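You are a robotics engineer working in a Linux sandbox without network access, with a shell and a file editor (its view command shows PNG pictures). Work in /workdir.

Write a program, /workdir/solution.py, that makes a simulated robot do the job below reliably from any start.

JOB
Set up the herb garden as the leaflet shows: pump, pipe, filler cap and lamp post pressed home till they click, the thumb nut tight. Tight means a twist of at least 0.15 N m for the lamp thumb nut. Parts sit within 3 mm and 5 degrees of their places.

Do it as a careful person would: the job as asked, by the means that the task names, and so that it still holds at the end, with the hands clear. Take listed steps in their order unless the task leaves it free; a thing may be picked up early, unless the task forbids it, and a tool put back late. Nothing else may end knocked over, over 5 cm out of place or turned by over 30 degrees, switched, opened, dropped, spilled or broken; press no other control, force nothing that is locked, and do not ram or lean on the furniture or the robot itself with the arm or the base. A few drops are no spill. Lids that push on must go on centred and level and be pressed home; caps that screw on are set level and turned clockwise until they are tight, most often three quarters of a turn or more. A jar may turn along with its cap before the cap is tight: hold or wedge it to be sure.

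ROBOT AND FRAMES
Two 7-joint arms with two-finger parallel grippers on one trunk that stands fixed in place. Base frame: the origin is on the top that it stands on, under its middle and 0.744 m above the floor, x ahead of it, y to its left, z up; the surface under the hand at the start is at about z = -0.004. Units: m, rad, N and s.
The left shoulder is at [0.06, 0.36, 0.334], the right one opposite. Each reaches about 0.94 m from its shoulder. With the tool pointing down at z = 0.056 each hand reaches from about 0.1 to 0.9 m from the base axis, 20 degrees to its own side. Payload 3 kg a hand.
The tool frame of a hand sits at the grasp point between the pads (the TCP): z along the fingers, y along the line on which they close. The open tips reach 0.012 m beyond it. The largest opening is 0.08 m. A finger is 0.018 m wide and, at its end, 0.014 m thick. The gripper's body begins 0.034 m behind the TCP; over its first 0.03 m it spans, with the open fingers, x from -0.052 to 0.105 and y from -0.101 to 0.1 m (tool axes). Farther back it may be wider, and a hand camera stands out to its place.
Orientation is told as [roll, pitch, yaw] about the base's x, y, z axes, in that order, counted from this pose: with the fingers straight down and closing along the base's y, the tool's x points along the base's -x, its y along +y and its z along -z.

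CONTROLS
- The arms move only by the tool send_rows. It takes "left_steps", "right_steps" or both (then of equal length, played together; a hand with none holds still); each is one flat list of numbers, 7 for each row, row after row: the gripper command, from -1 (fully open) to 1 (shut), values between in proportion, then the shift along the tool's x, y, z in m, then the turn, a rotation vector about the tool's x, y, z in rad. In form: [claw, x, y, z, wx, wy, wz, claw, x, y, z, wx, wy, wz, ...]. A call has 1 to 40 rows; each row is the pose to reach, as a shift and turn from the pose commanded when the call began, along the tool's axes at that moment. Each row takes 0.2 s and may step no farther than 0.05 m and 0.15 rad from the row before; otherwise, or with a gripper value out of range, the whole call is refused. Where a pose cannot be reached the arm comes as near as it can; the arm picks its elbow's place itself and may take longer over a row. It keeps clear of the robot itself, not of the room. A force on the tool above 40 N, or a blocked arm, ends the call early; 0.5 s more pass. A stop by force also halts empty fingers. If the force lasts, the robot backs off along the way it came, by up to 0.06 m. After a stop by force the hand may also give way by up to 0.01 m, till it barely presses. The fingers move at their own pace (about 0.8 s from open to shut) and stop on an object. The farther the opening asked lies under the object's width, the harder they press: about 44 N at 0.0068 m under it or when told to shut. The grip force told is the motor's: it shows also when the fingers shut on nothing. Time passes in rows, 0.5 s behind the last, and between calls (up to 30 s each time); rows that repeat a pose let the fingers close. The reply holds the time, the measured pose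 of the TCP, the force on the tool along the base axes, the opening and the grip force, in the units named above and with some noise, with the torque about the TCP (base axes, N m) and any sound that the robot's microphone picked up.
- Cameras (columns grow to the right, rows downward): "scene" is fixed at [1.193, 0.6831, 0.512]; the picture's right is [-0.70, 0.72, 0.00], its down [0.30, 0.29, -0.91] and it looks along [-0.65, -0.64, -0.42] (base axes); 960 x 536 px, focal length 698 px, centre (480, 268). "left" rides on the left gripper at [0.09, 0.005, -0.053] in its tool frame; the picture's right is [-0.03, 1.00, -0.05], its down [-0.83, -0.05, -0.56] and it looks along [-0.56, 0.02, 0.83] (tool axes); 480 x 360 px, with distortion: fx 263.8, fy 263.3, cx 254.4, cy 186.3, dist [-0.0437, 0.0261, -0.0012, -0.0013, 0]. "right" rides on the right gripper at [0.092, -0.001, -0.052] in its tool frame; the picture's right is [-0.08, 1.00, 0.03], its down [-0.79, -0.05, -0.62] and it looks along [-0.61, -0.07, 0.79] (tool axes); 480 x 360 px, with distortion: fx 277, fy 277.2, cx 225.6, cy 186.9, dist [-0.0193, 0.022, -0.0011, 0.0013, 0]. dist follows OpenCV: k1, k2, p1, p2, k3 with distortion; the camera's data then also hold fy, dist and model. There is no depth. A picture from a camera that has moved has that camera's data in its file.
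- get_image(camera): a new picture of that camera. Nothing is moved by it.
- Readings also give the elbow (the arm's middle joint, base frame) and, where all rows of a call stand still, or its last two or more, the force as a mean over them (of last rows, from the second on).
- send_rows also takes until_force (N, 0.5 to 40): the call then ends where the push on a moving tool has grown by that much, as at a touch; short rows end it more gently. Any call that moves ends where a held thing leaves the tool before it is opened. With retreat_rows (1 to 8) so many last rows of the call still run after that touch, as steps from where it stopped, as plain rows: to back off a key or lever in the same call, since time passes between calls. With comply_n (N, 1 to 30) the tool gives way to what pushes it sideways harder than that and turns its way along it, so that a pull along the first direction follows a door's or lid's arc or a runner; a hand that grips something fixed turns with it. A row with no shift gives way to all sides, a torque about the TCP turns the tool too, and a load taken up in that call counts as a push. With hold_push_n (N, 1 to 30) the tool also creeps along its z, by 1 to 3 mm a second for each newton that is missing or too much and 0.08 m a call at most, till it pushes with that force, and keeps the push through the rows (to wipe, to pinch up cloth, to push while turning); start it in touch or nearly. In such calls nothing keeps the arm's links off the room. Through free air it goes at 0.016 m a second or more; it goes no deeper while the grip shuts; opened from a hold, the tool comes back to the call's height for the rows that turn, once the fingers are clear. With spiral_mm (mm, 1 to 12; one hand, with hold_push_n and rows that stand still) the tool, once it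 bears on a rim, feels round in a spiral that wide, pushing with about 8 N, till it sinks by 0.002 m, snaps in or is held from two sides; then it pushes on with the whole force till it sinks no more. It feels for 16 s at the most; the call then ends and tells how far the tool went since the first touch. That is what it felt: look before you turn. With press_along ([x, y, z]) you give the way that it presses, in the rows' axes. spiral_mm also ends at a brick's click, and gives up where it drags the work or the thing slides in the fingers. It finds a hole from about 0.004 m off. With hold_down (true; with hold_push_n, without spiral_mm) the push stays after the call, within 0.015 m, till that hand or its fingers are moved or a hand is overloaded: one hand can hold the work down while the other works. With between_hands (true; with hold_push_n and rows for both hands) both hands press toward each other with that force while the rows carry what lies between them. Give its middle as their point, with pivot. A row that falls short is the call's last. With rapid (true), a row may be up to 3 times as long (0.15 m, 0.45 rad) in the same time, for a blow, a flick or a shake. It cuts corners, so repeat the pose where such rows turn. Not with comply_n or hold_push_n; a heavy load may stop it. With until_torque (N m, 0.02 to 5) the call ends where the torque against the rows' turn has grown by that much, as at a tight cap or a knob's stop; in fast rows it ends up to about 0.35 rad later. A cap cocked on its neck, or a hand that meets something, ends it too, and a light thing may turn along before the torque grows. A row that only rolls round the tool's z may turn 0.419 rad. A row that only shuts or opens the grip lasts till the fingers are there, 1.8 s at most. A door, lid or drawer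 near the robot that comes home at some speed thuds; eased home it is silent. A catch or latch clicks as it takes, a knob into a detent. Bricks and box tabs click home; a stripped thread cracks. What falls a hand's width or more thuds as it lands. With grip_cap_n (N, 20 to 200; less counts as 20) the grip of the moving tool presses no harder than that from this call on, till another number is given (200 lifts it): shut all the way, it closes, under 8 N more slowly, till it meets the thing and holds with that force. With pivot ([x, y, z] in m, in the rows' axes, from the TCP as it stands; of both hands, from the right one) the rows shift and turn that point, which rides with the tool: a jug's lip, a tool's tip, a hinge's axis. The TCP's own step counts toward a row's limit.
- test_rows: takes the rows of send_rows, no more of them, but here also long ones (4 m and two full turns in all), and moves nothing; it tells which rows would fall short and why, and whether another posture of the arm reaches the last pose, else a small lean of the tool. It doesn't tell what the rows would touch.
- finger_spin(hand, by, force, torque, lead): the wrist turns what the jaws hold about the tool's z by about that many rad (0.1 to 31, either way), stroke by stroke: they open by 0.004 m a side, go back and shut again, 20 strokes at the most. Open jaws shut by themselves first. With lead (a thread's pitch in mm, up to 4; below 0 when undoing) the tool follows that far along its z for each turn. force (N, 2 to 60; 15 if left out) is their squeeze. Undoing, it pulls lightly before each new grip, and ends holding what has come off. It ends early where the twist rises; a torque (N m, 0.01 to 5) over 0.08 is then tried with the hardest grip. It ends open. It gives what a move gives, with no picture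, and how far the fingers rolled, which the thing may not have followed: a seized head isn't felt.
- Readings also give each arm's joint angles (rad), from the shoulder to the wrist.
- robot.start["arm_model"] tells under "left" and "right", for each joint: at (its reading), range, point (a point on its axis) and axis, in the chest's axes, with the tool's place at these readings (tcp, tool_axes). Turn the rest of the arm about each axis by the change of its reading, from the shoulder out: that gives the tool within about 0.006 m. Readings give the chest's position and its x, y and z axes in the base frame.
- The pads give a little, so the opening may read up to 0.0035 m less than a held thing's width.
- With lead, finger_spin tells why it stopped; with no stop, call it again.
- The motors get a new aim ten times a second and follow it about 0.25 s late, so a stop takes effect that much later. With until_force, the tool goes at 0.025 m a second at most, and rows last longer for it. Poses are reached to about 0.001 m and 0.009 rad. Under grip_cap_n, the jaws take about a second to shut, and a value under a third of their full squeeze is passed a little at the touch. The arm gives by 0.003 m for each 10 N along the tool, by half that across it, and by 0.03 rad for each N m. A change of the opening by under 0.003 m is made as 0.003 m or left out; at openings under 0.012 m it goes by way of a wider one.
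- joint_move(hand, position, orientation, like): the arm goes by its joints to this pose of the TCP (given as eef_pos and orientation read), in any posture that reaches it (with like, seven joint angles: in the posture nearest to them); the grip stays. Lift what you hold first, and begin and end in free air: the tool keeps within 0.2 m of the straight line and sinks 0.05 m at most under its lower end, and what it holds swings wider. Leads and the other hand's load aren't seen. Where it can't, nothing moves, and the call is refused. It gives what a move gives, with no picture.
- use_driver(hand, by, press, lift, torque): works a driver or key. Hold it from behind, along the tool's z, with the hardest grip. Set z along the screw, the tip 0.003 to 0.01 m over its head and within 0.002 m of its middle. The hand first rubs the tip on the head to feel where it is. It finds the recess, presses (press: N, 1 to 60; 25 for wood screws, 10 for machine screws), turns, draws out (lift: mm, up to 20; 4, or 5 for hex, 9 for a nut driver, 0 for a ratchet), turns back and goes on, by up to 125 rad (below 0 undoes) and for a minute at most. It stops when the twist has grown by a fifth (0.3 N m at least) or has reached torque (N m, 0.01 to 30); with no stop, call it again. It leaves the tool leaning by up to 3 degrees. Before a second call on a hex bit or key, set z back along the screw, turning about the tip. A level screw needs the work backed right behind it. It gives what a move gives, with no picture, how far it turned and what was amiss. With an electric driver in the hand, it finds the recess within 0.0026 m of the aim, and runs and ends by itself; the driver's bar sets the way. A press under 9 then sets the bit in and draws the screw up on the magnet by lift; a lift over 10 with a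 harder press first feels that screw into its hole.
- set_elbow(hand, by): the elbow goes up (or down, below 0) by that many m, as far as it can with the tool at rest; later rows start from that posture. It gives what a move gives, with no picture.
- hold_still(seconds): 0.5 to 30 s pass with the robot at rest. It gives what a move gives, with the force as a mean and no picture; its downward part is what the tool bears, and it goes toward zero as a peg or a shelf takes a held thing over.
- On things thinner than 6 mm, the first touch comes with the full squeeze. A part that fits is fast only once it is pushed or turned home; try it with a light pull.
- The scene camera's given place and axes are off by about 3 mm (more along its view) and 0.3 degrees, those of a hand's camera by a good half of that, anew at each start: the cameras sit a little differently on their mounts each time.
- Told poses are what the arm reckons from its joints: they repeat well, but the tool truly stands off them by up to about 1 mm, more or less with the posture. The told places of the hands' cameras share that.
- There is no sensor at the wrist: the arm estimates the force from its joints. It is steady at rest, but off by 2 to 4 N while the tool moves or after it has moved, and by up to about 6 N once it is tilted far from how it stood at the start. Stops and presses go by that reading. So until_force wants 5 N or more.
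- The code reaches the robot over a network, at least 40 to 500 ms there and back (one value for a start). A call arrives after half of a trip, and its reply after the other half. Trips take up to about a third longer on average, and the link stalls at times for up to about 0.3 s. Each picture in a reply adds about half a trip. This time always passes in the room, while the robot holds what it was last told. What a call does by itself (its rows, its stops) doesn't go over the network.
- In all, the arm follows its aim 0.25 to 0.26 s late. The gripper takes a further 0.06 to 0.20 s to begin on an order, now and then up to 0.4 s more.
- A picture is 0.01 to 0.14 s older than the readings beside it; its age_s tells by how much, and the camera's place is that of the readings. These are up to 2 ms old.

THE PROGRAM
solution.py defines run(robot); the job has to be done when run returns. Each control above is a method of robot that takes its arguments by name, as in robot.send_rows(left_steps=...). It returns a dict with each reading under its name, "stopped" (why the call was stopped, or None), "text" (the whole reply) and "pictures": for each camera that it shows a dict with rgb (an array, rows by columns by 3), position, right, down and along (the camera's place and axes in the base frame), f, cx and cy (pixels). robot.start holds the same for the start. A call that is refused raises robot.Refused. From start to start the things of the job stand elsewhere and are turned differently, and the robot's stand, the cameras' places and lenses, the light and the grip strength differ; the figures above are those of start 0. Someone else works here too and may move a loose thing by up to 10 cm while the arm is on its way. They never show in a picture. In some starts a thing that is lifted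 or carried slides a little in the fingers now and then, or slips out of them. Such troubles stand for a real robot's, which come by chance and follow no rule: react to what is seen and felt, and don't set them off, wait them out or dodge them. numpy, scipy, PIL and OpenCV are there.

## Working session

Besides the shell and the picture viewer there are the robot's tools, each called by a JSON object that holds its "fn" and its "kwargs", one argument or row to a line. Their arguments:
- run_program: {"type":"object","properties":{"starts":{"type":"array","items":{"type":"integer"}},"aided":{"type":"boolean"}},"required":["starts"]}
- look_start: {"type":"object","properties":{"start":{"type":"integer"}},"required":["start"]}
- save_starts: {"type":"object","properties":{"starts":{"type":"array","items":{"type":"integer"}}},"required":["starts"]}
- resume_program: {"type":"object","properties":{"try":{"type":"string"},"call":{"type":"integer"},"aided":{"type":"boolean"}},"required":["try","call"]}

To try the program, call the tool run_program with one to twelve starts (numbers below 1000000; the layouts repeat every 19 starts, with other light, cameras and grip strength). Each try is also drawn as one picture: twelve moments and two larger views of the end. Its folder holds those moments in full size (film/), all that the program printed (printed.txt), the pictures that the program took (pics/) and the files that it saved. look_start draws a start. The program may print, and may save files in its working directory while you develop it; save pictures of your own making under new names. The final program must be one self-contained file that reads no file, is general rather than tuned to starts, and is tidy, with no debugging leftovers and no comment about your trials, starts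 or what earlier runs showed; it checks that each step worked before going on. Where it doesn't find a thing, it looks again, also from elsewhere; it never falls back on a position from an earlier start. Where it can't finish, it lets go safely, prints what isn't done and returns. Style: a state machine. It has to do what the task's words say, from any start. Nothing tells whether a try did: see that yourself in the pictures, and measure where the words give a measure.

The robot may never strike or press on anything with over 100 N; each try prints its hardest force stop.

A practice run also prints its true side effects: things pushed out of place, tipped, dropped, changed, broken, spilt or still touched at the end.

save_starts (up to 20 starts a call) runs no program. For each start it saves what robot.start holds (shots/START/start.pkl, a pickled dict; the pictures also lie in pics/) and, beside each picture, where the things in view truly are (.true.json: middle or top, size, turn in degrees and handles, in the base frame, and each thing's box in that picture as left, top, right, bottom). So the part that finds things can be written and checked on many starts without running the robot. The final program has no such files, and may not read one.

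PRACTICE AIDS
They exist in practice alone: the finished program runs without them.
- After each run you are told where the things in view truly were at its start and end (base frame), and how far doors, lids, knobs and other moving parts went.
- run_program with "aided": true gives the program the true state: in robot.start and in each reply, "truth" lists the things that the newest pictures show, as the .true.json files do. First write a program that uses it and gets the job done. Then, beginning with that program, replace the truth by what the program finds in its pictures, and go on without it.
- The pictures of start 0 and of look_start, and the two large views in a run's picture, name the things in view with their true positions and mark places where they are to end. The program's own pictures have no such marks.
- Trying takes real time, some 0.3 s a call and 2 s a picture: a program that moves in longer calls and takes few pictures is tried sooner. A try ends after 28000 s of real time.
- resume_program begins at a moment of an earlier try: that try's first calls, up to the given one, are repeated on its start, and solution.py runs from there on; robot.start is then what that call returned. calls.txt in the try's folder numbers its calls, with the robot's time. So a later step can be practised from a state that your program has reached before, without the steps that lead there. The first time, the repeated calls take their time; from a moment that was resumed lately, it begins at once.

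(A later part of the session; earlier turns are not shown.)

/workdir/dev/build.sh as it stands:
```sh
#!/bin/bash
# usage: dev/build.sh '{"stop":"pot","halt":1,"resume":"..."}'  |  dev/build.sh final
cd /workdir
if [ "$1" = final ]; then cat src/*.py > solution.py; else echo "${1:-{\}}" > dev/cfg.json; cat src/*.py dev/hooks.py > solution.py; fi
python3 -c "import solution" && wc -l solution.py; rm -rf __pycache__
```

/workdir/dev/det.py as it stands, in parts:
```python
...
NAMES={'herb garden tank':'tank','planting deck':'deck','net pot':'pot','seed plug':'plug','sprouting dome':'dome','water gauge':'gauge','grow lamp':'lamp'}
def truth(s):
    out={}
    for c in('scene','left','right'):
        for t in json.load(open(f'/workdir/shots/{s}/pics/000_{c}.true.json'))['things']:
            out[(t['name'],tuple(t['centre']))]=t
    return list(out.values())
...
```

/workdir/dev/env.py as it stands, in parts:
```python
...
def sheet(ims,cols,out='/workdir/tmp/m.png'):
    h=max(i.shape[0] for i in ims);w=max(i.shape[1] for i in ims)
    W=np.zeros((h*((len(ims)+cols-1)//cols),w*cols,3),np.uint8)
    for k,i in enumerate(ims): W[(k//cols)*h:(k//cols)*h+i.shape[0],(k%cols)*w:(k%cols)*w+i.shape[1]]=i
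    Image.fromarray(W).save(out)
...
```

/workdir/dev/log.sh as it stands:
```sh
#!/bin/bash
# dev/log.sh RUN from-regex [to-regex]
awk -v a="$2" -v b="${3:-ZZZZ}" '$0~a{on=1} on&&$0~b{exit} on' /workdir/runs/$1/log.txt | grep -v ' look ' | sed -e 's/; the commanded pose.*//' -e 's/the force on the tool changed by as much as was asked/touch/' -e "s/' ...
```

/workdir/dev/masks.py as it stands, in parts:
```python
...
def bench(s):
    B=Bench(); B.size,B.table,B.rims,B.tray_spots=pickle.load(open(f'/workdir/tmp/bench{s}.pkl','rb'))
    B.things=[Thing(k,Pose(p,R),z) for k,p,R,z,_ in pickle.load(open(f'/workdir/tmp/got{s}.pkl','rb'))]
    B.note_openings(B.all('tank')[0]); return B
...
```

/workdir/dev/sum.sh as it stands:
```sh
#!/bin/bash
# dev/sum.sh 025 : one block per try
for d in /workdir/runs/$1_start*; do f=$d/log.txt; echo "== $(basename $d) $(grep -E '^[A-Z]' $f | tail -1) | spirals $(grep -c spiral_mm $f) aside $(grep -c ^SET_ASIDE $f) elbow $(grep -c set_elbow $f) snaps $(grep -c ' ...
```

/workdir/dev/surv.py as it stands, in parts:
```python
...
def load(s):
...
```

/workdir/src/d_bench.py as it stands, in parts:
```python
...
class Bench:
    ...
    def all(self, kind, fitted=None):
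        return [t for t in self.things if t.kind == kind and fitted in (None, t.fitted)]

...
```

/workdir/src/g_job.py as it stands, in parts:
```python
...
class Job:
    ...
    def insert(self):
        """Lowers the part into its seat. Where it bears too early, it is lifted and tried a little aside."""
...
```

```bash
cd /workdir && cat dev/det2.py dev/plan.py dev/rv.py; cat dev/masks.py
```

```text
import sys; sys.path.insert(0,'/workdir/dev')
from det import *
for s in map(int,sys.argv[1:]):
    views,st,info=load(s); T=truth(s); t0=time.time(); B=Bench(); P=Plan(views,*WORK_AREA); B.measure(P); t1=time.time(); B.search(P); t2=time.time(); B.trace_trays(views); got=B.things
    tt=[t for t in T if 'tank' in t['name']][0]
    print(f'== {s} {t1-t0:.0f}+{t2-t1:.0f}+{time.time()-t2:.0f}s size {B.size:.3f}/{tt["size"][0]/.28:.3f} table {B.table:.4f}/{tt["foot_top_z"][0]}',end=' ')
    E=[]
    for t in T:
        k=NAMES.get(t['name']); c=[g for g in got if g.kind==k]
        if c: E.append(min((g.middle-t['centre'] for g in c),key=norm)*1e3)
    E=np.array(E); print('max',abs(E).max(0).round(1),dict(B.missing()),' '.join(f'{g.kind}:{g.score*100:.0f}/{g.pose.tilt:.2f}' for g in got if g.kind in RESTS or g.kind=='tank' or g.score<.55))
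    pickle.dump([(g.kind,g.pose.p,g.pose.R,g.size,g.score) for g in got],open(f'/workdir/tmp/got{s}.pkl','wb'))
    pickle.dump((B.size,B.table,B.rims,B.tray_spots),open(f'/workdir/tmp/bench{s}.pkl','wb'))
import sys; sys.path.insert(0,'/workdir/dev')
from masks import *
class R: pass
def mk(s):
    r=R(); r.start=pickle.load(open(f'/workdir/shots/{s}/start.pkl','rb')); j=Job(r); j.bench=bench(s); return j
if __name__=='__main__':
  for s in map(int,sys.argv[1:]):
    j=mk(s); out=[]; n=0; t0=time.time()
    while j.todo:
        try: j.choose()
        except Trouble as e: out.append(str(e)); j.todo.pop(0); continue
        c=j.choices(j.part,j.host)[0]; k=j.part.kind; t=c.tool; n+=1
        if n>30: break
        if c.cost>8 or k in('post','pipe'):
            out.append(f"{k}:{c.cost:.0f}{c.arm.side[0]}/{c.use.value[0]}/z{c.grip.pose.p[2]*1e3:.0f}/g{c.grip.cost:.0f}/t{math.acos(min(1,-t.R[2,2])):.1f}")
        if c.use is State.SET_ASIDE:
            j.arm=c.arm; j.arm.load=j.part.at(c.grip.pose.inv()); j.arm.width=c.grip.width; j.bench.things.remove(j.part)
            try: j.part.pose=j.aside_tool()@j.arm.load.pose
            except Trouble as e: out.append(str(e))
            j.bench.things.append(j.part); out.append(f'>{j.part.middle[0]:.2f},{j.part.middle[1]:.2f}'); continue
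        j.part.pose=j.seat(j.host); j.part.fitted=True; j.bench.note_openings(j.part); j.done.append((j.todo.pop(0),j.host))
    print(s,f'{time.time()-t0:.0f}s',*out[:12],flush=True)
# helpers: load job state + views of a run
import sys,glob,json,os; sys.path.insert(0,'/workdir')
src=''.join(open(f).read() for f in sorted(glob.glob('/workdir/src/*.py')))+open('/workdir/dev/hooks.py').read()
exec(compile(src,'sol','exec'),globals())
exec(open('/workdir/dev/env.py').read().split("np.set_printoptions",1)[1].split('\n',1)[1],globals())
from PIL import Image
np.set_printoptions(precision=2,suppress=True,linewidth=160)
def job(run,pat):
    u=_U(open(sorted(glob.glob(f'/workdir/runs/{run}/st/{pat}*'))[0],'rb')); u.robot=None; return u.load()
def pics(run):
    calls=[l.split() for l in open(f'/workdir/runs/{run}/log.txt') if ' look ' in l]
    fs=[f for f in sorted(glob.glob(f'/workdir/runs/{run}/pics/*.png'),key=lambda f:int(os.path.basename(f).split('_')[0])) if 'scene' not in f][-len(calls):]
    return {int(c[0]):(c[2],f) for c,f in zip(calls,fs)}
def view(run,n,j,width=None):
    side,f=pics(run)[n]; arm=j.arms[side=='right']; arm.load=None
    if width: arm.width=width*MM
    return arm.view(loadpic(f))
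def ov(run,name,size=(600,450)): return cv2.resize(np.array(Image.open(sorted(glob.glob(f'/workdir/runs/{run}/ov/{name}*'))[-1])),size,interpolation=cv2.INTER_AREA)
def pic(run,n,size=(480,360)):
    P=pics(run); return cv2.resize(np.array(Image.open(P[min(k for k in P if k>=n)][1]).convert('RGB')),size)
def film(run,k=-1,box=None): return np.array(Image.open(sorted(glob.glob(f'/workdir/runs/{run}/film/*.png'))[k]).convert('RGB').crop(box))
import sys; sys.path.insert(0,'/workdir/dev')
from det import *
def bench(s):
    B=Bench(); B.size,B.table,B.rims,B.tray_spots=pickle.load(open(f'/workdir/tmp/bench{s}.pkl','rb'))
    B.things=[Thing(k,Pose(p,R),z) for k,p,R,z,_ in pickle.load(open(f'/workdir/tmp/got{s}.pkl','rb'))]
    B.note_openings(B.all('tank')[0]); return B
if __name__=='__main__':
  ims=[]
  for s in range(19):
    views,st,info=load(s); self=bench(s)
    cell = 2 * MM
    xs, ys = (np.arange(low, high, cell) for low, high in zip(*WORK_AREA))
    grid = np.stack(np.meshgrid(xs, ys, [self.table + TRAY_RIM], indexing="ij"), -1)[:, :, 0]
    votes = np.zeros(grid.shape[:2], np.float32)
    for view in views:
        red, _, blue = cv2.split(view.rgb.astype(np.float32) / view.white)
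        vote = 1 - 2 * ramp((red - blue) / (red + blue + 20), 0.03, 0.13)
        for thing in self.things:
            hull = cv2.convexHull(view.project(thing.skin()).astype(np.int32))
            cv2.fillConvexPoly(vote, hull, 0)
            cv2.polylines(vote, [hull], True, 0, 7)
        votes += sample(vote * view.unblocked(), view.project(grid))
    np.save(f'/workdir/tmp/votes{s}.npy',votes)
    im=np.zeros(votes.shape+(3,),np.uint8); im[votes>.5]=(150,150,160); im[votes<-.5]=(130,70,30)
    for t in self.things:
        q=((t.skin()[:,:2]-WORK_AREA[0])/cell).astype(int); q=q[(q>=0).all(1)&(q<votes.shape).all(1)]
        im[q[:,0],q[:,1]]={'post':(255,0,255),'pipe':(0,128,255),'pump':(255,255,0),'lamp':(255,255,255),'leaflet':(0,60,90),'nut':(255,0,0)}.get(t.kind,(0,200,0))
    im=cv2.resize(im,None,fx=.55,fy=.55,interpolation=cv2.INTER_AREA); cv2.putText(im,str(s),(3,20),0,.7,(255,255,0),2); ims.append(im)
  sheet(ims,4)
```

```bash
cd /workdir && (dev/py dev/det2.py 0 1 2 3 4 5 6 7 8 > tmp/d1.txt 2>&1 & dev/py dev/det2.py 9 10 11 12 13 14 15 16 17 18 > tmp/d2.txt 2>&1; wait); cat tmp/d1.txt tmp/d2.txt | cut -c1-220
```

```text
== 0 12+16+0s size 1.049/1.050 table -0.0041/-0.004 max [241.   95.6   3.4] {'plug': 1} tank:91/0.00 bay:0/0.00 socket:0/0.00 post:73/1.57 pipe:71/0.00 pump:61/0.00
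== 1 12+16+0s size 1.047/1.050 table -0.0023/-0.003 max [1.3 1.4 2.6] {} tank:82/0.00 bay:0/0.00 socket:0/0.00 pump:65/0.00 post:65/1.58 pipe:61/1.68
== 2 11+17+0s size 0.943/0.950 table -0.0053/-0.006 max [1.2 1.2 1.7] {} tank:80/0.00 bay:0/0.00 socket:0/0.00 post:74/1.57 pump:70/0.00 pipe:58/1.68
== 3 12+17+0s size 0.976/0.982 table -0.0055/-0.005 max [1.2 1.6 3. ] {} tank:83/0.00 bay:0/0.00 socket:0/0.00 pump:67/0.00 post:65/1.57 pipe:55/1.68
== 4 12+16+0s size 0.927/0.929 table -0.0064/-0.006 max [0.7 0.8 2.6] {} tank:84/0.00 bay:0/0.00 socket:0/0.00 pump:71/0.00 post:70/1.57 pipe:26/1.68
== 5 12+15+0s size 0.986/0.993 table -0.0058/-0.006 max [1.5 0.7 1.6] {} tank:82/0.00 bay:0/0.00 socket:0/0.00 pump:71/0.00 post:65/1.57 pipe:45/1.69
== 6 12+16+0s size 0.932/0.939 table -0.0073/-0.01 max [2.5 1.6 2.9] {} tank:76/0.00 bay:0/0.00 socket:0/0.00 pump:68/0.00 post:67/1.58 pipe:47/1.68
== 7 11+14+0s size 0.928/0.932 table -0.0094/-0.009 max [1.9 1.4 1.1] {} tank:74/0.00 bay:0/0.00 socket:0/0.00 pump:65/0.00 post:63/1.57 pipe:50/1.68
== 8 12+15+0s size 0.974/0.979 table -0.0081/-0.008 max [2.6 2.  2.7] {} tank:77/0.00 bay:0/0.00 socket:0/0.00 post:68/1.57 pump:68/0.00 pipe:53/1.66
== 9 12+15+0s size 0.975/0.979 table -0.0019/-0.001 max [1.3 1.  1.9] {} tank:80/0.00 bay:0/0.00 socket:0/0.00 post:67/1.56 pump:64/0.00 pipe:53/1.67
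== 10 12+15+0s size 1.044/1.046 table -0.0019/-0.002 max [0.9 1.7 1.9] {} tank:89/0.00 bay:0/0.00 socket:0/0.00 post:75/1.57 pump:66/1.57 pipe:60/1.69
== 11 12+16+0s size 0.968/0.971 table -0.0005/-0.001 max [2.8 0.9 1. ] {} tank:84/0.00 bay:0/0.00 socket:0/0.00 post:69/1.57 pump:67/0.00 pipe:64/1.69
== 12 12+16+0s size 1.018/1.021 table -0.0070/-0.007 max [0.9 0.8 1.8] {} tank:83/0.00 bay:0/0.00 socket:0/0.00 post:70/1.57 pump:65/0.00 pipe:49/1.68
== 13 12+16+0s size 0.972/0.979 table -0.0013/-0.001 max [1.9 1.6 2.2] {} tank:82/0.00 bay:0/0.00 socket:0/0.00 post:71/1.57 pump:64/1.56 pipe:61/1.69
== 14 12+17+0s size 1.041/1.043 table -0.0034/-0.003 max [0.8 3.6 2.1] {} tank:75/0.00 bay:0/0.00 socket:0/0.00 post:72/1.57 pump:62/1.57 pipe:61/1.69 plug:43/0.00
== 15 13+16+0s size 1.050/1.054 table -0.0045/-0.003 max [1.2 1.1 2.8] {} tank:82/0.00 bay:0/0.00 socket:0/0.00 pump:70/0.00 pipe:67/0.00 post:64/1.57
== 16 12+15+0s size 0.959/0.961 table -0.0080/-0.008 max [1.  1.4 1.9] {} tank:87/0.00 bay:0/0.00 socket:0/0.00 post:66/1.56 pump:64/1.59 pipe:42/1.68
== 17 12+16+0s size 1.064/1.068 table -0.0025/-0.003 max [1.3 0.9 1.6] {} tank:91/0.00 bay:0/0.00 socket:0/0.00 pump:76/0.00 post:75/1.57 pipe:50/1.69
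== 18 11+14+0s size 0.993/1.000 table -0.0026/-0.003 max [1.5 2.2 2.5] {} tank:74/0.00 bay:0/0.00 socket:0/0.00 post:66/1.57 pump:71/1.56 pipe:47/1.68
```

```bash
cd /workdir && cat dev/det.py | head -50; sed -i "s/B.things=\[Thing(k,Pose(p,R),z) for k,p,R,z,_ in pickle.load(open(f'\/workdir\/tmp\/got{s}.pkl','rb'))\]/B.things=[Thing(k,Pose(p,R),z) for k,p,R,z,_ in pickle.load(open(f'\/workdir\/tmp\/got{s}.pkl','rb')) if k not in ('bay','socket')]/" dev/masks.py; cat > tmp/t.py <<'E'
import sys; sys.path.insert(0,'/workdir/dev')
from masks import *
views,st,info=load(0); T=truth(0); B=bench(0)
for t in T:
    if NAMES.get(t['name'])=='plug': print(t['centre'])
for g in B.all('plug'): print(g.middle)
E
dev/py tmp/t.py; dev/build.sh '{"halt":4}'
```

```text
import sys; sys.path.insert(0,'/workdir/dev')
from surv import *
NAMES={'herb garden tank':'tank','planting deck':'deck','net pot':'pot','seed plug':'plug','sprouting dome':'dome','water gauge':'gauge','grow lamp':'lamp'}
def truth(s):
    out={}
    for c in('scene','left','right'):
        for t in json.load(open(f'/workdir/shots/{s}/pics/000_{c}.true.json'))['things']:
            out[(t['name'],tuple(t['centre']))]=t
    return list(out.values())
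if __name__=='__main__':
    s=int(sys.argv[1]); t0=time.time(); views,st,info=load(s); print('load',time.time()-t0,[round(b.score,2) for b,_,_ in info.values()])
    T=truth(s)
    for t in T: print(t['name'],t['centre'],t.get('size'),t.get('yaw'),t.get('tilt'))
    size=[t for t in T if 'tank' in t['name']][0]['size'][0]/0.28; ground=[t for t in T if 'deck' in t['name']][0]['foot_top_z'][0]
    P=Plan(views,(0.15,-0.72),(0.92,0.70)); print(P.cells)
    for kind in SHAPES:
        for rest in RESTS.get(kind,[UPRIGHT]):
            t0=time.time(); F=P.search(kind,rest,size,ground-(0.004 if kind=='tank' else 0),7 if kind in('pot','plug','dome') else 3)
            print(kind,round(time.time()-t0,1),[(f.middle[:2].round(3).tolist(),round(f.score,2)) for f in F])
[0.609, -0.155, 0.031]
[0.522, -0.172, 0.031]
[0.48, -0.154, 0.031]
[0.239, -0.25, 0.027]
[ 0.5215 -0.1713  0.0307]
[ 0.6087 -0.1544  0.031 ]
[ 0.48   -0.1544  0.0304]
1968 solution.py
```

{"fn": "run_program", "kwargs": {
  "starts": [52,56,67,54,61,21,22,24],
  "aided": true
}}

```text
start 52: the program ran to its end; ended at 1117 s after 600 calls; force stops 0; side effects: none; picture: runs/031_start52/film.png
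truly, at the start (base frame, m): herb garden tank middle [0.504, -0.056, 0.039], turned 83.0 degrees; planting deck middle [0.6, -0.437, 0.016], turned 0.0 degrees; net pot middle [0.688, -0.1, 0.027], turned -49.0 degrees; seed plug middle [0.69, -0.255, 0.032]; sprouting dome middle [0.719, -0.31, 0.021], turned -81.0 degrees; net pot middle [0.555, -0.332, 0.027], turned -48.0 degrees; seed plug middle [0.622, -0.269, 0.032]; sprouting dome middle [0.667, -0.008, 0.021], turned -140.0 degrees; net pot middle [0.707, 0.313, 0.027], turned -131.0 degrees; seed plug middle [0.733, 0.242, 0.032]; sprouting dome middle [0.687, -0.168, 0.021], turned -5.0 degrees; net pot middle [0.472, -0.306, 0.027], turned -151.0 degrees; seed plug middle [0.455, -0.216, 0.038]; sprouting dome middle [0.677, 0.053, 0.021], turned -73.0 degrees; water gauge middle [0.525, -0.252, 0.04], turned -41.0 degrees; grow lamp middle [0.539, 0.305, 0.012], turned -180.0 degrees
truly, at the end (base frame, m): herb garden tank middle [0.504, -0.056, 0.039], turned 83.0 degrees; planting deck middle [0.52, -0.058, 0.085], turned 83.0 degrees; net pot middle [0.546, -0.026, 0.062], turned -86.0 degrees; seed plug middle [0.54, -0.093, 0.071]; sprouting dome middle [0.531, -0.158, 0.099], turned -58.0 degrees; net pot middle [0.531, -0.158, 0.062], turned 35.0 degrees; seed plug middle [0.531, -0.157, 0.071]; sprouting dome middle [0.546, -0.027, 0.099], turned 122.0 degrees; net pot middle [0.555, 0.038, 0.062], turned -138.0 degrees; seed plug middle [0.555, 0.038, 0.071]; sprouting dome middle [0.541, -0.093, 0.099], turned 49.0 degrees; net pot middle [0.54, -0.093, 0.062], turned 172.0 degrees; seed plug middle [0.546, -0.026, 0.071]; sprouting dome middle [0.555, 0.039, 0.099], turned -6.0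 degrees; water gauge middle [0.473, -0.165, 0.057], turned -62.0 degrees; grow lamp middle [0.493, -0.055, 0.229], turned 83.0 degrees
grasp: the fingers met something above the pump
approach: the plug is gone

start 56: the program ran to its end; ended at 214 s after 149 calls; force stops 0; side effects: hg pump is still touched; picture: runs/031_start56/film.png
truly, at the start (base frame, m): herb garden tank middle [0.55, -0.021, 0.037], turned -86.0 degrees; planting deck middle [0.669, -0.418, 0.015], turned 14.0 degrees; net pot middle [0.722, -0.098, 0.026], turned -45.0 degrees; seed plug middle [0.739, -0.233, 0.031]; sprouting dome middle [0.746, -0.297, 0.02], turned 28.0 degrees; net pot middle [0.679, -0.019, 0.026], turned -8.0 degrees; seed plug middle [0.683, -0.228, 0.031]; sprouting dome middle [0.65, 0.377, 0.02], turned 168.0 degrees; net pot middle [0.574, -0.338, 0.026], turned 128.0 degrees; seed plug middle [0.575, -0.265, 0.031]; sprouting dome middle [0.515, -0.348, 0.02], turned 131.0 degrees; net pot middle [0.648, 0.114, 0.026], turned 160.0 degrees; seed plug middle [0.43, -0.16, 0.027]; sprouting dome middle [0.69, 0.057, 0.02], turned 66.0 degrees; water gauge middle [0.675, 0.284, 0.038], turned -7.0 degrees; grow lamp middle [0.473, 0.359, 0.012], turned -52.0 degrees
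truly, at the end (base frame, m): herb garden tank middle [0.55, -0.021, 0.037], turned -86.0 degrees; planting deck middle [0.669, -0.418, 0.015], turned 14.0 degrees; net pot middle [0.722, -0.098, 0.026], turned -45.0 degrees; seed plug middle [0.739, -0.233, 0.031]; sprouting dome middle [0.746, -0.297, 0.02], turned 28.0 degrees; net pot middle [0.679, -0.019, 0.026], turned -8.0 degrees; seed plug middle [0.683, -0.228, 0.031]; sprouting dome middle [0.65, 0.377, 0.02], turned 168.0 degrees; net pot middle [0.574, -0.338, 0.026], turned 128.0 degrees; seed plug middle [0.575, -0.265, 0.031]; sprouting dome middle [0.515, -0.348, 0.02], turned 131.0 degrees; net pot middle [0.648, 0.114, 0.026], turned 160.0 degrees; seed plug middle [0.43, -0.16, 0.027]; sprouting dome middle [0.69, 0.057, 0.02], turned 66.0 degrees; water gauge middle [0.675, 0.284, 0.038], turned -7.0 degrees; grow lamp middle [0.473, 0.359, 0.012], turned -52.0 degrees
grasp: the fingers met something above the pump
grasp: the fingers met something above the pump
grasp: the fingers met something above the pump
grasp: the fingers did not close on the pump

start 67: the program ran to its end; ended at 1397 s after 760 calls; force stops 0; side effects: none; picture: runs/031_start67/film.png
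truly, at the start (base frame, m): herb garden tank middle [0.435, -0.045, 0.04], turned 109.0 degrees; planting deck middle [0.61, -0.398, 0.016], turned 11.0 degrees; net pot middle [0.582, 0.291, 0.028], turned 9.0 degrees; seed plug middle [0.701, -0.197, 0.033]; sprouting dome middle [0.684, -0.264, 0.021], turned -56.0 degrees; net pot middle [0.467, -0.324, 0.028], turned 123.0 degrees; seed plug middle [0.596, -0.23, 0.033]; sprouting dome middle [0.553, -0.304, 0.021], turned 18.0 degrees; net pot middle [0.636, 0.044, 0.028], turned -156.0 degrees; seed plug middle [0.517, -0.228, 0.033]; sprouting dome middle [0.691, -0.111, 0.021], turned -9.0 degrees; net pot middle [0.654, 0.113, 0.028], turned -53.0 degrees; seed plug middle [0.474, -0.257, 0.033]; sprouting dome middle [0.691, -0.02, 0.021], turned -6.0 degrees; water gauge middle [0.651, 0.271, 0.041], turned -171.0 degrees; grow lamp middle [0.436, 0.316, 0.013], turned -164.0 degrees
truly, at the end (base frame, m): herb garden tank middle [0.434, -0.045, 0.04], turned 108.0 degrees; planting deck middle [0.45, -0.04, 0.086], turned 108.0 degrees; net pot middle [0.442, 0.06, 0.063], turned -59.0 degrees; seed plug middle [0.442, 0.06, 0.072]; sprouting dome middle [0.443, 0.061, 0.1], turned -143.0 degrees; net pot middle [0.505, -0.128, 0.063], turned 123.0 degrees; seed plug middle [0.484, -0.065, 0.072]; sprouting dome middle [0.505, -0.128, 0.1], turned 51.0 degrees; net pot middle [0.484, -0.065, 0.063], turned 163.0 degrees; seed plug middle [0.463, -0.003, 0.072]; sprouting dome middle [0.485, -0.065, 0.1], turned 54.0 degrees; net pot middle [0.463, -0.002, 0.063], turned -110.0 degrees; seed plug middle [0.505, -0.128, 0.072]; sprouting dome middle [0.463, -0.003, 0.1], turned 13.0 degrees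; water gauge middle [0.454, -0.157, 0.058], turned 117.0 degrees; grow lamp middle [0.425, -0.048, 0.231], turned 108.0 degrees
grasp: the fingers did not close on the pump
grasp: the fingers met something above the pump
insert: the post did not go into its seat

start 54: the program ran to its end; ended at 252 s after 165 calls; force stops 0; side effects: hg pump is still touched; picture: runs/031_start54/film.png
truly, at the start (base frame, m): herb garden tank middle [0.411, -0.02, 0.03], turned 74.0 degrees; planting deck middle [0.425, -0.405, 0.009], turned -12.0 degrees; net pot middle [0.554, -0.163, 0.02], turned -177.0 degrees; seed plug middle [0.588, -0.278, 0.024]; sprouting dome middle [0.597, -0.334, 0.013], turned 143.0 degrees; net pot middle [0.449, -0.3, 0.019], turned 121.0 degrees; seed plug middle [0.525, -0.261, 0.024]; sprouting dome middle [0.618, -0.055, 0.014], turned -51.0 degrees; net pot middle [0.611, 0.328, 0.019], turned -171.0 degrees; seed plug middle [0.428, -0.242, 0.024]; sprouting dome middle [0.584, -0.101, 0.014], turned 149.0 degrees; net pot middle [0.635, 0.001, 0.02], turned -153.0 degrees; seed plug middle [0.303, -0.221, 0.02]; sprouting dome middle [0.275, -0.297, 0.01], turned -15.0 degrees; water gauge middle [0.747, 0.184, 0.027], turned 133.0 degrees; grow lamp middle [0.539, 0.231, 0.006], turned -110.0 degrees
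truly, at the end (base frame, m): herb garden tank middle [0.411, -0.02, 0.03], turned 74.0 degrees; planting deck middle [0.425, -0.405, 0.009], turned -12.0 degrees; net pot middle [0.554, -0.163, 0.02], turned -177.0 degrees; seed plug middle [0.588, -0.278, 0.024]; sprouting dome middle [0.597, -0.334, 0.013], turned 143.0 degrees; net pot middle [0.449, -0.3, 0.019], turned 121.0 degrees; seed plug middle [0.525, -0.261, 0.024]; sprouting dome middle [0.618, -0.055, 0.014], turned -51.0 degrees; net pot middle [0.611, 0.328, 0.019], turned -171.0 degrees; seed plug middle [0.428, -0.242, 0.024]; sprouting dome middle [0.584, -0.101, 0.014], turned 149.0 degrees; net pot middle [0.635, 0.001, 0.02], turned -153.0 degrees; seed plug middle [0.303, -0.221, 0.02]; sprouting dome middle [0.275, -0.297, 0.01], turned -15.0 degrees; water gauge middle [0.747, 0.184, 0.027], turned 133.0 degrees; grow lamp middle [0.539, 0.231, 0.006], turned -110.0 degrees
grasp: the fingers met something above the pump
grasp: the fingers did not close on the pump
grasp: the fingers met something above the pump
grasp: the fingers met something above the pump

start 61: the program ran to its end; ended at 1155 s after 547 calls; force stops 0; side effects: none; picture: runs/031_start61/film.png
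truly, at the start (base frame, m): herb garden tank middle [0.393, -0.02, 0.032], turned 74.0 degrees; planting deck middle [0.419, -0.422, 0.012], turned 157.0 degrees; net pot middle [0.517, -0.193, 0.021], turned -105.0 degrees; seed plug middle [0.57, -0.289, 0.026]; sprouting dome middle [0.565, -0.121, 0.016], turned -128.0 degrees; net pot middle [0.535, -0.36, 0.022], turned -177.0 degrees; seed plug middle [0.444, -0.288, 0.026]; sprouting dome middle [0.474, -0.331, 0.016], turned -78.0 degrees; net pot middle [0.559, -0.059, 0.021], turned -26.0 degrees; seed plug middle [0.425, -0.255, 0.026]; sprouting dome middle [0.39, -0.311, 0.016], turned -124.0 degrees; net pot middle [0.32, -0.276, 0.022], turned 128.0 degrees; seed plug middle [0.284, -0.181, 0.022]; sprouting dome middle [0.589, 0.002, 0.016], turned 57.0 degrees; water gauge middle [0.666, 0.116, 0.032], turned -171.0 degrees; grow lamp middle [0.549, 0.296, 0.008], turned 171.0 degrees
truly, at the end (base frame, m): herb garden tank middle [0.391, -0.019, 0.032], turned 73.0 degrees; planting deck middle [0.406, -0.022, 0.073], turned 73.0 degrees; net pot middle [0.433, 0.0, 0.052], turned -18.0 degrees; seed plug middle [0.4, -0.112, 0.061]; sprouting dome middle [0.434, -0.001, 0.085], turned -144.0 degrees; net pot middle [0.401, -0.112, 0.052], turned -103.0 degrees; seed plug middle [0.418, -0.057, 0.061]; sprouting dome middle [0.401, -0.112, 0.085], turned -49.0 degrees; net pot middle [0.451, 0.057, 0.052], turned -89.0 degrees; seed plug middle [0.434, 0.001, 0.061]; sprouting dome middle [0.418, -0.057, 0.085], turned -96.0 degrees; net pot middle [0.418, -0.057, 0.052], turned -157.0 degrees; seed plug middle [0.451, 0.057, 0.061]; sprouting dome middle [0.451, 0.058, 0.085], turned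 130.0 degrees; water gauge middle [0.348, -0.108, 0.048], turned 98.0 degrees; grow lamp middle [0.382, -0.018, 0.201], turned 70.0 degrees
grasp: the fingers met something above the pipe

start 21: the program ran to its end; ended at 1191 s after 562 calls; force stops 0; side effects: none; picture: runs/031_start21/film.png
truly, at the start (base frame, m): herb garden tank middle [0.491, -0.118, 0.032], turned 88.0 degrees; planting deck middle [0.551, -0.501, 0.012], turned -12.0 degrees; net pot middle [0.675, -0.184, 0.022], turned -20.0 degrees; seed plug middle [0.701, -0.342, 0.026]; sprouting dome middle [0.689, -0.396, 0.016], turned -142.0 degrees; net pot middle [0.543, -0.384, 0.022], turned 25.0 degrees; seed plug middle [0.609, -0.321, 0.026]; sprouting dome middle [0.687, -0.117, 0.016], turned -177.0 degrees; net pot middle [0.632, -0.237, 0.022], turned -52.0 degrees; seed plug middle [0.524, -0.334, 0.026]; sprouting dome middle [0.606, -0.379, 0.016], turned -95.0 degrees; net pot middle [0.732, -0.05, 0.022], turned 90.0 degrees; seed plug middle [0.419, -0.358, 0.026]; sprouting dome middle [0.35, -0.415, 0.012], turned 88.0 degrees; water gauge middle [0.713, 0.135, 0.033], turned -54.0 degrees; grow lamp middle [0.555, 0.231, 0.008], turned 172.0 degrees
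truly, at the end (base frame, m): herb garden tank middle [0.491, -0.118, 0.032], turned 87.0 degrees; planting deck middle [0.505, -0.118, 0.074], turned 87.0 degrees; net pot middle [0.529, -0.089, 0.053], turned -53.0 degrees; seed plug middle [0.525, -0.149, 0.062]; sprouting dome middle [0.526, -0.15, 0.087], turned -92.0 degrees; net pot middle [0.521, -0.21, 0.053], turned 95.0 degrees; seed plug middle [0.53, -0.03, 0.062]; sprouting dome middle [0.53, -0.03, 0.087], turned -160.0 degrees; net pot middle [0.525, -0.149, 0.053], turned -97.0 degrees; seed plug middle [0.529, -0.089, 0.062]; sprouting dome middle [0.529, -0.089, 0.087], turned -68.0 degrees; net pot middle [0.53, -0.03, 0.053], turned 146.0 degrees; seed plug middle [0.522, -0.209, 0.062]; sprouting dome middle [0.521, -0.209, 0.087], turned 40.0 degrees; water gauge middle [0.469, -0.218, 0.048], turned -132.0 degrees; grow lamp middle [0.481, -0.118, 0.205], turned 86.0 degrees
approach: the nut is gone
approach: the nut is gone

start 22: the program ran to its end; ended at 914 s after 497 calls; force stops 0; side effects: none; picture: runs/031_start22/film.png
truly, at the start (base frame, m): herb garden tank middle [0.383, -0.024, 0.034], turned 100.0 degrees; planting deck middle [0.462, -0.432, 0.013], turned 6.0 degrees; net pot middle [0.614, -0.163, 0.023], turned -139.0 degrees; seed plug middle [0.667, 0.175, 0.028]; sprouting dome middle [0.626, -0.024, 0.017], turned 169.0 degrees; net pot middle [0.527, -0.328, 0.023], turned 53.0 degrees; seed plug middle [0.516, -0.279, 0.028]; sprouting dome middle [0.345, -0.328, 0.017], turned 125.0 degrees; net pot middle [0.61, -0.33, 0.023], turned -32.0 degrees; seed plug middle [0.445, -0.274, 0.028]; sprouting dome middle [0.427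, -0.321, 0.017], turned -80.0 degrees; net pot middle [0.607, 0.035, 0.023], turned 104.0 degrees; seed plug middle [0.31, -0.195, 0.024]; sprouting dome middle [0.627, -0.088, 0.017], turned -109.0 degrees; water gauge middle [0.546, -0.254, 0.035], turned -18.0 degrees; grow lamp middle [0.501, 0.322, 0.009], turned 178.0 degrees
truly, at the end (base frame, m): herb garden tank middle [0.381, -0.024, 0.034], turned 99.0 degrees; planting deck middle [0.396, -0.022, 0.078], turned 100.0 degrees; net pot middle [0.414, 0.013, 0.056], turned -159.0 degrees; seed plug middle [0.402, 0.074, 0.065]; sprouting dome middle [0.402, 0.075, 0.091], turned 163.0 degrees; net pot middle [0.424, -0.049, 0.056], turned 20.0 degrees; seed plug middle [0.434, -0.108, 0.065]; sprouting dome middle [0.433, -0.109, 0.091], turned 164.0 degrees; net pot middle [0.434, -0.108, 0.056], turned -21.0 degrees; seed plug middle [0.424, -0.049, 0.065]; sprouting dome middle [0.424, -0.049, 0.091], turned -10.0 degrees; net pot middle [0.402, 0.074, 0.056], turned 145.0 degrees; seed plug middle [0.414, 0.013, 0.065]; sprouting dome middle [0.414, 0.012, 0.091], turned -100.0 degrees; water gauge middle [0.382, -0.13, 0.051], turned -54.0 degrees; grow lamp middle [0.372, -0.026, 0.213], turned 99.0 degrees

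start 24: the program ran to its end; ended at 1135 s after 593 calls; force stops 0; side effects: none; picture: runs/031_start24/film.png
truly, at the start (base frame, m): herb garden tank middle [0.414, -0.008, 0.033], turned 125.0 degrees; planting deck middle [0.55, -0.377, 0.011], turned 8.0 degrees; net pot middle [0.415, -0.293, 0.022], turned -42.0 degrees; seed plug middle [0.567, -0.207, 0.027]; sprouting dome middle [0.645, -0.269, 0.016], turned -6.0 degrees; net pot middle [0.612, -0.034, 0.022], turned -2.0 degrees; seed plug middle [0.603, 0.251, 0.027]; sprouting dome middle [0.557, -0.272, 0.016], turned -80.0 degrees; net pot middle [0.484, -0.28, 0.022], turned 122.0 degrees; seed plug middle [0.476, -0.195, 0.027]; sprouting dome middle [0.609, 0.038, 0.016], turned 3.0 degrees; net pot middle [0.61, 0.123, 0.022], turned 70.0 degrees; seed plug middle [0.244, -0.273, 0.023]; sprouting dome middle [0.619, -0.094, 0.016], turned 96.0 degrees; water gauge middle [0.612, -0.177, 0.034], turned 160.0 degrees; grow lamp middle [0.379, 0.346, 0.008], turned -166.0 degrees
truly, at the end (base frame, m): herb garden tank middle [0.414, -0.008, 0.033], turned 125.0 degrees; planting deck middle [0.426, 0.0, 0.077], turned 125.0 degrees; net pot middle [0.463, -0.012, 0.055], turned -52.0 degrees; seed plug middle [0.463, -0.013, 0.064]; sprouting dome middle [0.464, -0.013, 0.091], turned 73.0 degrees; net pot middle [0.427, 0.038, 0.055], turned -43.0 degrees; seed plug middle [0.392, 0.089, 0.064]; sprouting dome middle [0.499, -0.064, 0.091], turned -60.0 degrees; net pot middle [0.499, -0.063, 0.055], turned 160.0 degrees; seed plug middle [0.427, 0.038, 0.064]; sprouting dome middle [0.391, 0.091, 0.091], turned 23.0 degrees; net pot middle [0.392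, 0.09, 0.055], turned 149.0 degrees; seed plug middle [0.498, -0.062, 0.064]; sprouting dome middle [0.427, 0.039, 0.091], turned 71.0 degrees; water gauge middle [0.461, -0.106, 0.05], turned 119.0 degrees; grow lamp middle [0.406, -0.014, 0.214], turned 124.0 degrees
grasp: the fingers did not close on the pot
approach: the gauge is gone
```

```bash
cd /workdir; cp -r src tmp/src_031; dev/sum.sh 031; for s in 52 56; do echo "--- $s"; dev/log.sh 031_start$s '^APPROACH pump' '^CARRY' | grep -E 'fit|choice|uf|grip_cap|^!!|^[A-Z]' | cut -c1-190 | head -36; done
```

```text
== 031_start21 FINISH - call 560 t1184 wall2017 | spirals 0 aside 0 elbow 6 snaps 4
    SURVEY pump 0     size 0.945 table -6.2 missing {} (0.3,-0.7,-2.5) (1.3,-0.0,-0.6)
    APPROACH nut 465 !! TROUBLE the nut is gone
    SURVEY nut 473     size 0.945 table -6.2 missing {} (0.3,-0.7,-2.5) (1.3,-0.0,-0.6)
    APPROACH nut 495 !! TROUBLE the nut is gone
    SURVEY nut 509     size 0.945 table -6.2 missing {} (0.3,-0.7,-2.5) (1.3,-0.0,-0.6)
== 031_start22 FINISH - call 496 t910 wall1726 | spirals 0 aside 0 elbow 1 snaps 4
    SURVEY pump 0     size 0.979 table -5.0 missing {} (-1.7,-0.2,-1.3) (0.5,0.1,-3.1)
== 031_start24 FINISH - call 592 t1131 wall1902 | spirals 0 aside 2 elbow 1 snaps 4
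    SURVEY pump 0     size 0.988 table -6.3 missing {} (-2.2,-1.2,2.7) (-0.2,-0.2,-0.8)
    GRASP pot 129 !! TROUBLE the fingers did not close on the pot
    SURVEY pot 137     size 0.988 table -6.3 missing {} (-2.2,-1.2,2.7) (-0.2,-0.2,-0.8)
    APPROACH gauge 442 !! TROUBLE the gauge is gone
    SURVEY gauge 451     size 0.988 table -6.3 missing {} (-2.2,-1.2,2.7) (-0.2,-0.2,-0.8)
== 031_start52 FINISH - call 599 t1113 wall1961 | spirals 0 aside 1 elbow 2 snaps 4
    SURVEY pump 0     size 1.039 table -3.6 missing {} (1.8,-1.6,-2.6) (0.1,0.8,-0.5)
    GRASP pump 33 !! TROUBLE the fingers met something above the pump
    SURVEY pump 40     size 1.039 table -3.6 missing {} (1.8,-1.6,-2.6) (0.1,0.8,-0.5)
    APPROACH plug 322 !! TROUBLE the plug is gone
    SURVEY plug 334     size 1.039 table -3.6 missing {} (1.8,-1.6,-2.6) (0.1,0.8,-0.5)
== 031_start54 GRASP pump call 163 t249 wall362 | spirals 0 aside 1 elbow 0 snaps 0
    SURVEY pump 0     size 0.958 table -8.2 missing {} (1.5,0.3,-3.1) (0.3,0.6,0.0)
    GRASP pump 49 !! TROUBLE the fingers met something above the pump
    SURVEY pump 56     size 0.958 table -8.2 missing {'gauge': 1} (1.5,0.3,-3.1) (0.3,0.6,0.0)
    GRASP pump 88 !! TROUBLE the fingers did not close on the pump
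    SURVEY pump 98     size 0.958 table -8.2 missing {} (1.5,0.3,-3.1) (0.3,0.6,0.0)
    GRASP pump 127 !! TROUBLE the fingers met something above the pump
    SURVEY pump 134     size 0.958 table -8.2 missing {} (1.5,0.3,-3.1) (0.3,0.6,0.0)
    GRASP pump 163 !! TROUBLE the fingers met something above the pump
== 031_start56 GRASP pump call 146 t209 wall321 | spirals 0 aside 0 elbow 1 snaps 0
    SURVEY pump 0     size 0.995 table -2.9 missing {} (1.6,2.8,-3.0) (-0.1,0.5,-0.8)
    GRASP pump 33 !! TROUBLE the fingers met something above the pump
    SURVEY pump 40     size 0.995 table -2.9 missing {} (1.6,2.8,-3.0) (-0.1,0.5,-0.8)
    GRASP pump 73 !! TROUBLE the fingers met something above the pump
    SURVEY pump 80     size 0.995 table -2.9 missing {} (1.6,2.8,-3.0) (-0.1,0.5,-0.8)
    GRASP pump 110 !! TROUBLE the fingers met something above the pump
    SURVEY pump 117     size 0.995 table -2.9 missing {} (1.6,2.8,-3.0) (-0.1,0.5,-0.8)
    GRASP pump 146 !! TROUBLE the fingers did not close on the pump
== 031_start61 FINISH - call 546 t1149 wall1972 | spirals 0 aside 1 elbow 8 snaps 4
    SURVEY pump 0     size 0.926 table -6.9 missing {} (1.1,-2.4,-3.1) (1.8,-0.8,-1.9)
    GRASP pipe 53 !! TROUBLE the fingers met something above the pipe
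    SURVEY pipe 60     size 0.926 table -6.9 missing {} (1.1,-2.4,-3.1) (1.8,-0.8,-1.9)
== 031_start67 FINISH - call 759 t1392 wall2540 | spirals 0 aside 2 elbow 1 snaps 4
    SURVEY pump 0     size 1.042 table -3.3 missing {} (0.2,-1.1,1.8) (3.2,0.4,-0.7)
    GRASP pump 37 !! TROUBLE the fingers did not close on the pump
    SURVEY pump 45     size 1.042 table -3.3 missing {} (0.2,-1.1,1.8) (3.2,0.4,-0.7)
    GRASP pump 78 !! TROUBLE the fingers met something above the pump
    SURVEY pump 85     size 1.042 table -3.3 missing {} (0.2,-1.1,1.8) (3.2,0.4,-0.7)
    INSERT post 587 !! TROUBLE the post did not go into its seat
    SURVEY post 655     size 1.042 table -3.3 missing {'post': 1} (0.2,-1.1,1.8) (3.2,0.4,-0.7)
--- 52
APPROACH pump call 22 t25 wall113
    fit settle pump s0.35 d(-2.4,-1.5,0) a(0.2,0.1,0.5) -> p(639.9,-310.9,18.9) tilt90.1
CHOOSE pump call 26 t58 wall139
APPROACH pump call 26 t58 wall142
    fit settle pump s0.53 d(0.2,0.7,0) a(0,-0.1,0.1) -> p(664.9,-326.9,23.9) tilt90.0
    fit settle pump s0.42 d(1.1,-0.1,-2.6) a(0.1,-1.9,0) -> p(666.0,-327.0,22.0) tilt92.0
GRASP pump call 33 t71 wall160
    choice right cost7.3 hand_over w38.3 open45 gc0.8 tool(648.2,-329.6,31.0) polar(0.05,0.59,0.03,-0.00,-0.03,2.46)
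  35 t75 R n9 {uf: 6} p(648.9,-329.6,37.0) F(-1,2,-0) w44.8 g0.1 >> stopped in row 9: touch
!! TROUBLE the fingers met something above the pump
RECOVER pump call 35 t75 wall168
SURVEY pump call 40 t80 wall181
CHOOSE pump call 62 t108 wall206
APPROACH pump call 62 t108 wall207
    fit settle pump s0.50 d(0.4,-0.4,0.1) a(0,-0.1,0.1) -> p(666.4,-327.3,22.1) tilt92.1
CHOOSE pump call 66 t115 wall215
APPROACH pump call 66 t115 wall216
    fit settle pump s0.57 d(0.2,-0.4,-0.1) a(-0.2,-0.1,-0.4) -> p(641.5,-310.6,12.2) tilt89.5
    fit settle pump s0.45 d(1.5,0.1,0.7) a(-0.7,-0.4,-0.3) -> p(643.2,-310.3,11.3) tilt89.1
GRASP pump call 73 t126 wall227
    choice right cost14.5 hand_over w46.6 open54 gc5.0 tool(645.6,-327.7,23.0) polar(0.06,0.59,0.02,0.24,0.01,-2.27)
  75 t130 R n9 {uf: 6} p(645.4,-328.0,22.8) F(0,1,-1) w54.0 g0
  76 t132 R n2 {grip_cap_n: 200} p(645.9,-327.8,23.1) F(0,0,0) w46.6 g25
  77 t133 R n2 {grip_cap_n: 200} p(645.9,-327.9,23.1) F(0,-0,0) w46.6 g25
HAND_OVER pump call 78 t134 wall236
    fit hand_over pump s0.32 d(1.7,0.6,-2.1) a(-0.2,0.9,0) -> p(519.2,-16.3,317.7) tilt38.7
    fit hand_over pump s0.60 d(1.5,-0.5,-5.4) a(-0.2,0.5,0.1) -> p(519.6,-21.0,321.0) tilt39.2
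  86 t150 L n8 {uf: 6} p(520.5,13.7,363.5) F(1,0,0) w25.9 g0
  87 t151 L n2 {grip_cap_n: 200} p(520.2,13.8,363.6) F(-1,0,0) w8.8 g25
--- 56
APPROACH pump call 22 t23 wall124
    fit settle pump s0.61 d(-0.3,0.5,0) a(0.2,0,0.5) -> p(656.1,-342.0,17.6) tilt89.3
CHOOSE pump call 26 t56 wall147
APPROACH pump call 26 t56 wall148
    fit settle pump s0.57 d(0.4,-0.3,0) a(0,0,0) -> p(679.7,-326.4,20.1) tilt90.0
    fit settle pump s0.49 d(0.5,0.3,-2.0) a(0,-0.9,-0.4) -> p(680.2,-326.2,18.3) tilt90.9
GRASP pump call 33 t64 wall156
    choice right cost3.3 hand_over w36.6 open51 gc0.8 tool(663.3,-324.1,27.6) polar(0.06,0.60,0.03,-0.00,-0.02,2.17)
  35 t68 R n9 {uf: 6} p(662.7,-323.3,35.8) F(-1,1,2) w51.0 g0.1 >> stopped in row 9: touch
!! TROUBLE the fingers met something above the pump
RECOVER pump call 35 t68 wall160
SURVEY pump call 40 t74 wall173
CHOOSE pump call 62 t100 wall202
APPROACH pump call 62 t100 wall203
    fit settle pump s0.64 d(0.4,1.2,0) a(0.1,0,0) -> p(656.7,-340.0,18.0) tilt88.9
CHOOSE pump call 66 t113 wall214
APPROACH pump call 66 t113 wall215
    fit settle pump s0.57 d(0.4,-0.5,0) a(0,-0.1,-0.3) -> p(680.1,-324.7,20.4) tilt90.0
    fit settle pump s0.48 d(0.5,0.2,-1.5) a(-0.1,-1.1,-0.5) -> p(680.7,-324.6,18.5) tilt91.2
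GRASP pump call 73 t121 wall224
    choice right cost14.8 hand_over w36.6 open51 gc0.8 tool(663.7,-322.3,27.8) polar(0.06,0.60,0.03,-0.00,-0.02,2.16)
  75 t125 R n9 {uf: 6} p(663.8,-322.1,36.1) F(-2,1,4) w51.0 g0.2 >> stopped in row 9: touch
!! TROUBLE the fingers met something above the pump
RECOVER pump call 75 t125 wall228
SURVEY pump call 80 t130 wall238
CHOOSE pump call 103 t156 wall262
APPROACH pump call 103 t156 wall263
    fit settle pump s0.63 d(0.5,1.3,0.1) a(0,0.2,1.0) -> p(681.2,-322.9,18.5) tilt91.0
    fit settle pump s0.60 d(0,-0.2,0.5) a(-0.9,0.2,0) -> p(680.9,-323.2,19.7) tilt90.0
GRASP pump call 110 t166 wall273
    choice right cost23.0 hand_over w36.6 open51 gc2.7 tool(664.1,-321.0,29.5) polar(0.06,0.61,0.03,-0.06,-0.24,2.18)
  112 t170 R n9 {uf: 6} p(662.0,-320.9,37.1) F(-0,-1,2) w51.0 g0 >> stopped in row 9: touch
!! TROUBLE the fingers met something above the pump
RECOVER pump call 112 t170 wall276
SURVEY pump call 117 t175 wall287
CHOOSE pump call 139 t200 wall310
```

```bash
cd /workdir && ls runs/031_start56/ov | head -20; cat dev/held.py | head -40; grep -n "def sheet" -A12 dev/env.py; cat > tmp/t.py <<'E'
import sys; sys.path.insert(0,'/workdir/dev')
from rv import *
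ims=[]
for r in ('031_start52','031_start56','031_start54','031_start67'):
    fs=sorted(glob.glob(f'/workdir/runs/{r}/ov/*pump*'))[:3]
    for f in fs: ims.append(cv2.resize(np.array(Image.open(f)),(600,450),interpolation=cv2.INTER_AREA))
sheet(ims,3)
E
dev/py tmp/t.py
```

```text
0026_pump.jpg
0030_pump.jpg
0033_pump.jpg
0066_pump.jpg
0070_pump.jpg
0073_pump.jpg
0107_pump.jpg
0110_pump.jpg
0143_pump.jpg
0146_pump.jpg
from rv import *
def held(kind,pat='02[78]',step=1):
    D=[]
    for r in sorted(glob.glob(f'/workdir/runs/{pat}_*')):
        r=os.path.basename(r); P=pics(r)
        for f in sorted(glob.glob(f'/workdir/runs/{r}/st/*carry_{kind}*'))[::step]:
            f=os.path.basename(f); n=int(f[:4]); j=job(r,f); ks=[k for k in sorted(P) if k>n]
            if not ks: continue
            v=j.arm.view(loadpic(P[ks[0]][1])); load=v.blockers.pop(); D.append((r,ks[0],v,load))
    return D
def crop(v,th,others=(),hh=None,n=360,gamma=1):
    px=v.project(th.skin()); c=(px.min(0)+px.max(0))/2; hh=hh or (px.max(0)-px.min(0)).max()*.6; k=n/2/hh
    M=np.array([[k,0,n/2-k*c[0]],[0,k,n/2-k*c[1]]]); im=cv2.warpAffine(v.rgb,M,(n,n),flags=cv2.INTER_CUBIC)
    im=(255*(im/255)**gamma).astype(np.uint8)
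    for p in v.edges_of(th,others)[1]: cv2.circle(im,tuple((M@[*p,1]).round().astype(int).tolist()),1,(255,0,255),-1)
    return im
16:def sheet(ims,cols,out='/workdir/tmp/m.png'):
17-    h=max(i.shape[0] for i in ims);w=max(i.shape[1] for i in ims)
18-    W=np.zeros((h*((len(ims)+cols-1)//cols),w*cols,3),np.uint8)
19-    for k,i in enumerate(ims): W[(k//cols)*h:(k//cols)*h+i.shape[0],(k%cols)*w:(k%cols)*w+i.shape[1]]=i
20-    Image.fromarray(W).save(out)
21-def loadpic(f):
22-    d=json.load(open(f[:-4]+'.json')); d['rgb']=np.array(Image.open(f).convert('RGB')); return d
23-def ray(v,uv):
24-    K=np.array([[v.focal[0],0,v.centre[0]],[0,v.focal[1],v.centre[1]],[0,0,1]])
25-    n=cv2.undistortPoints(np.array(uv,float).reshape(-1,1,2),K,v.dist).ravel()
26-    return unit(v.pose.R@np.r_[n,1])
27-def tri(obs):
28-    A=0;b=0
```

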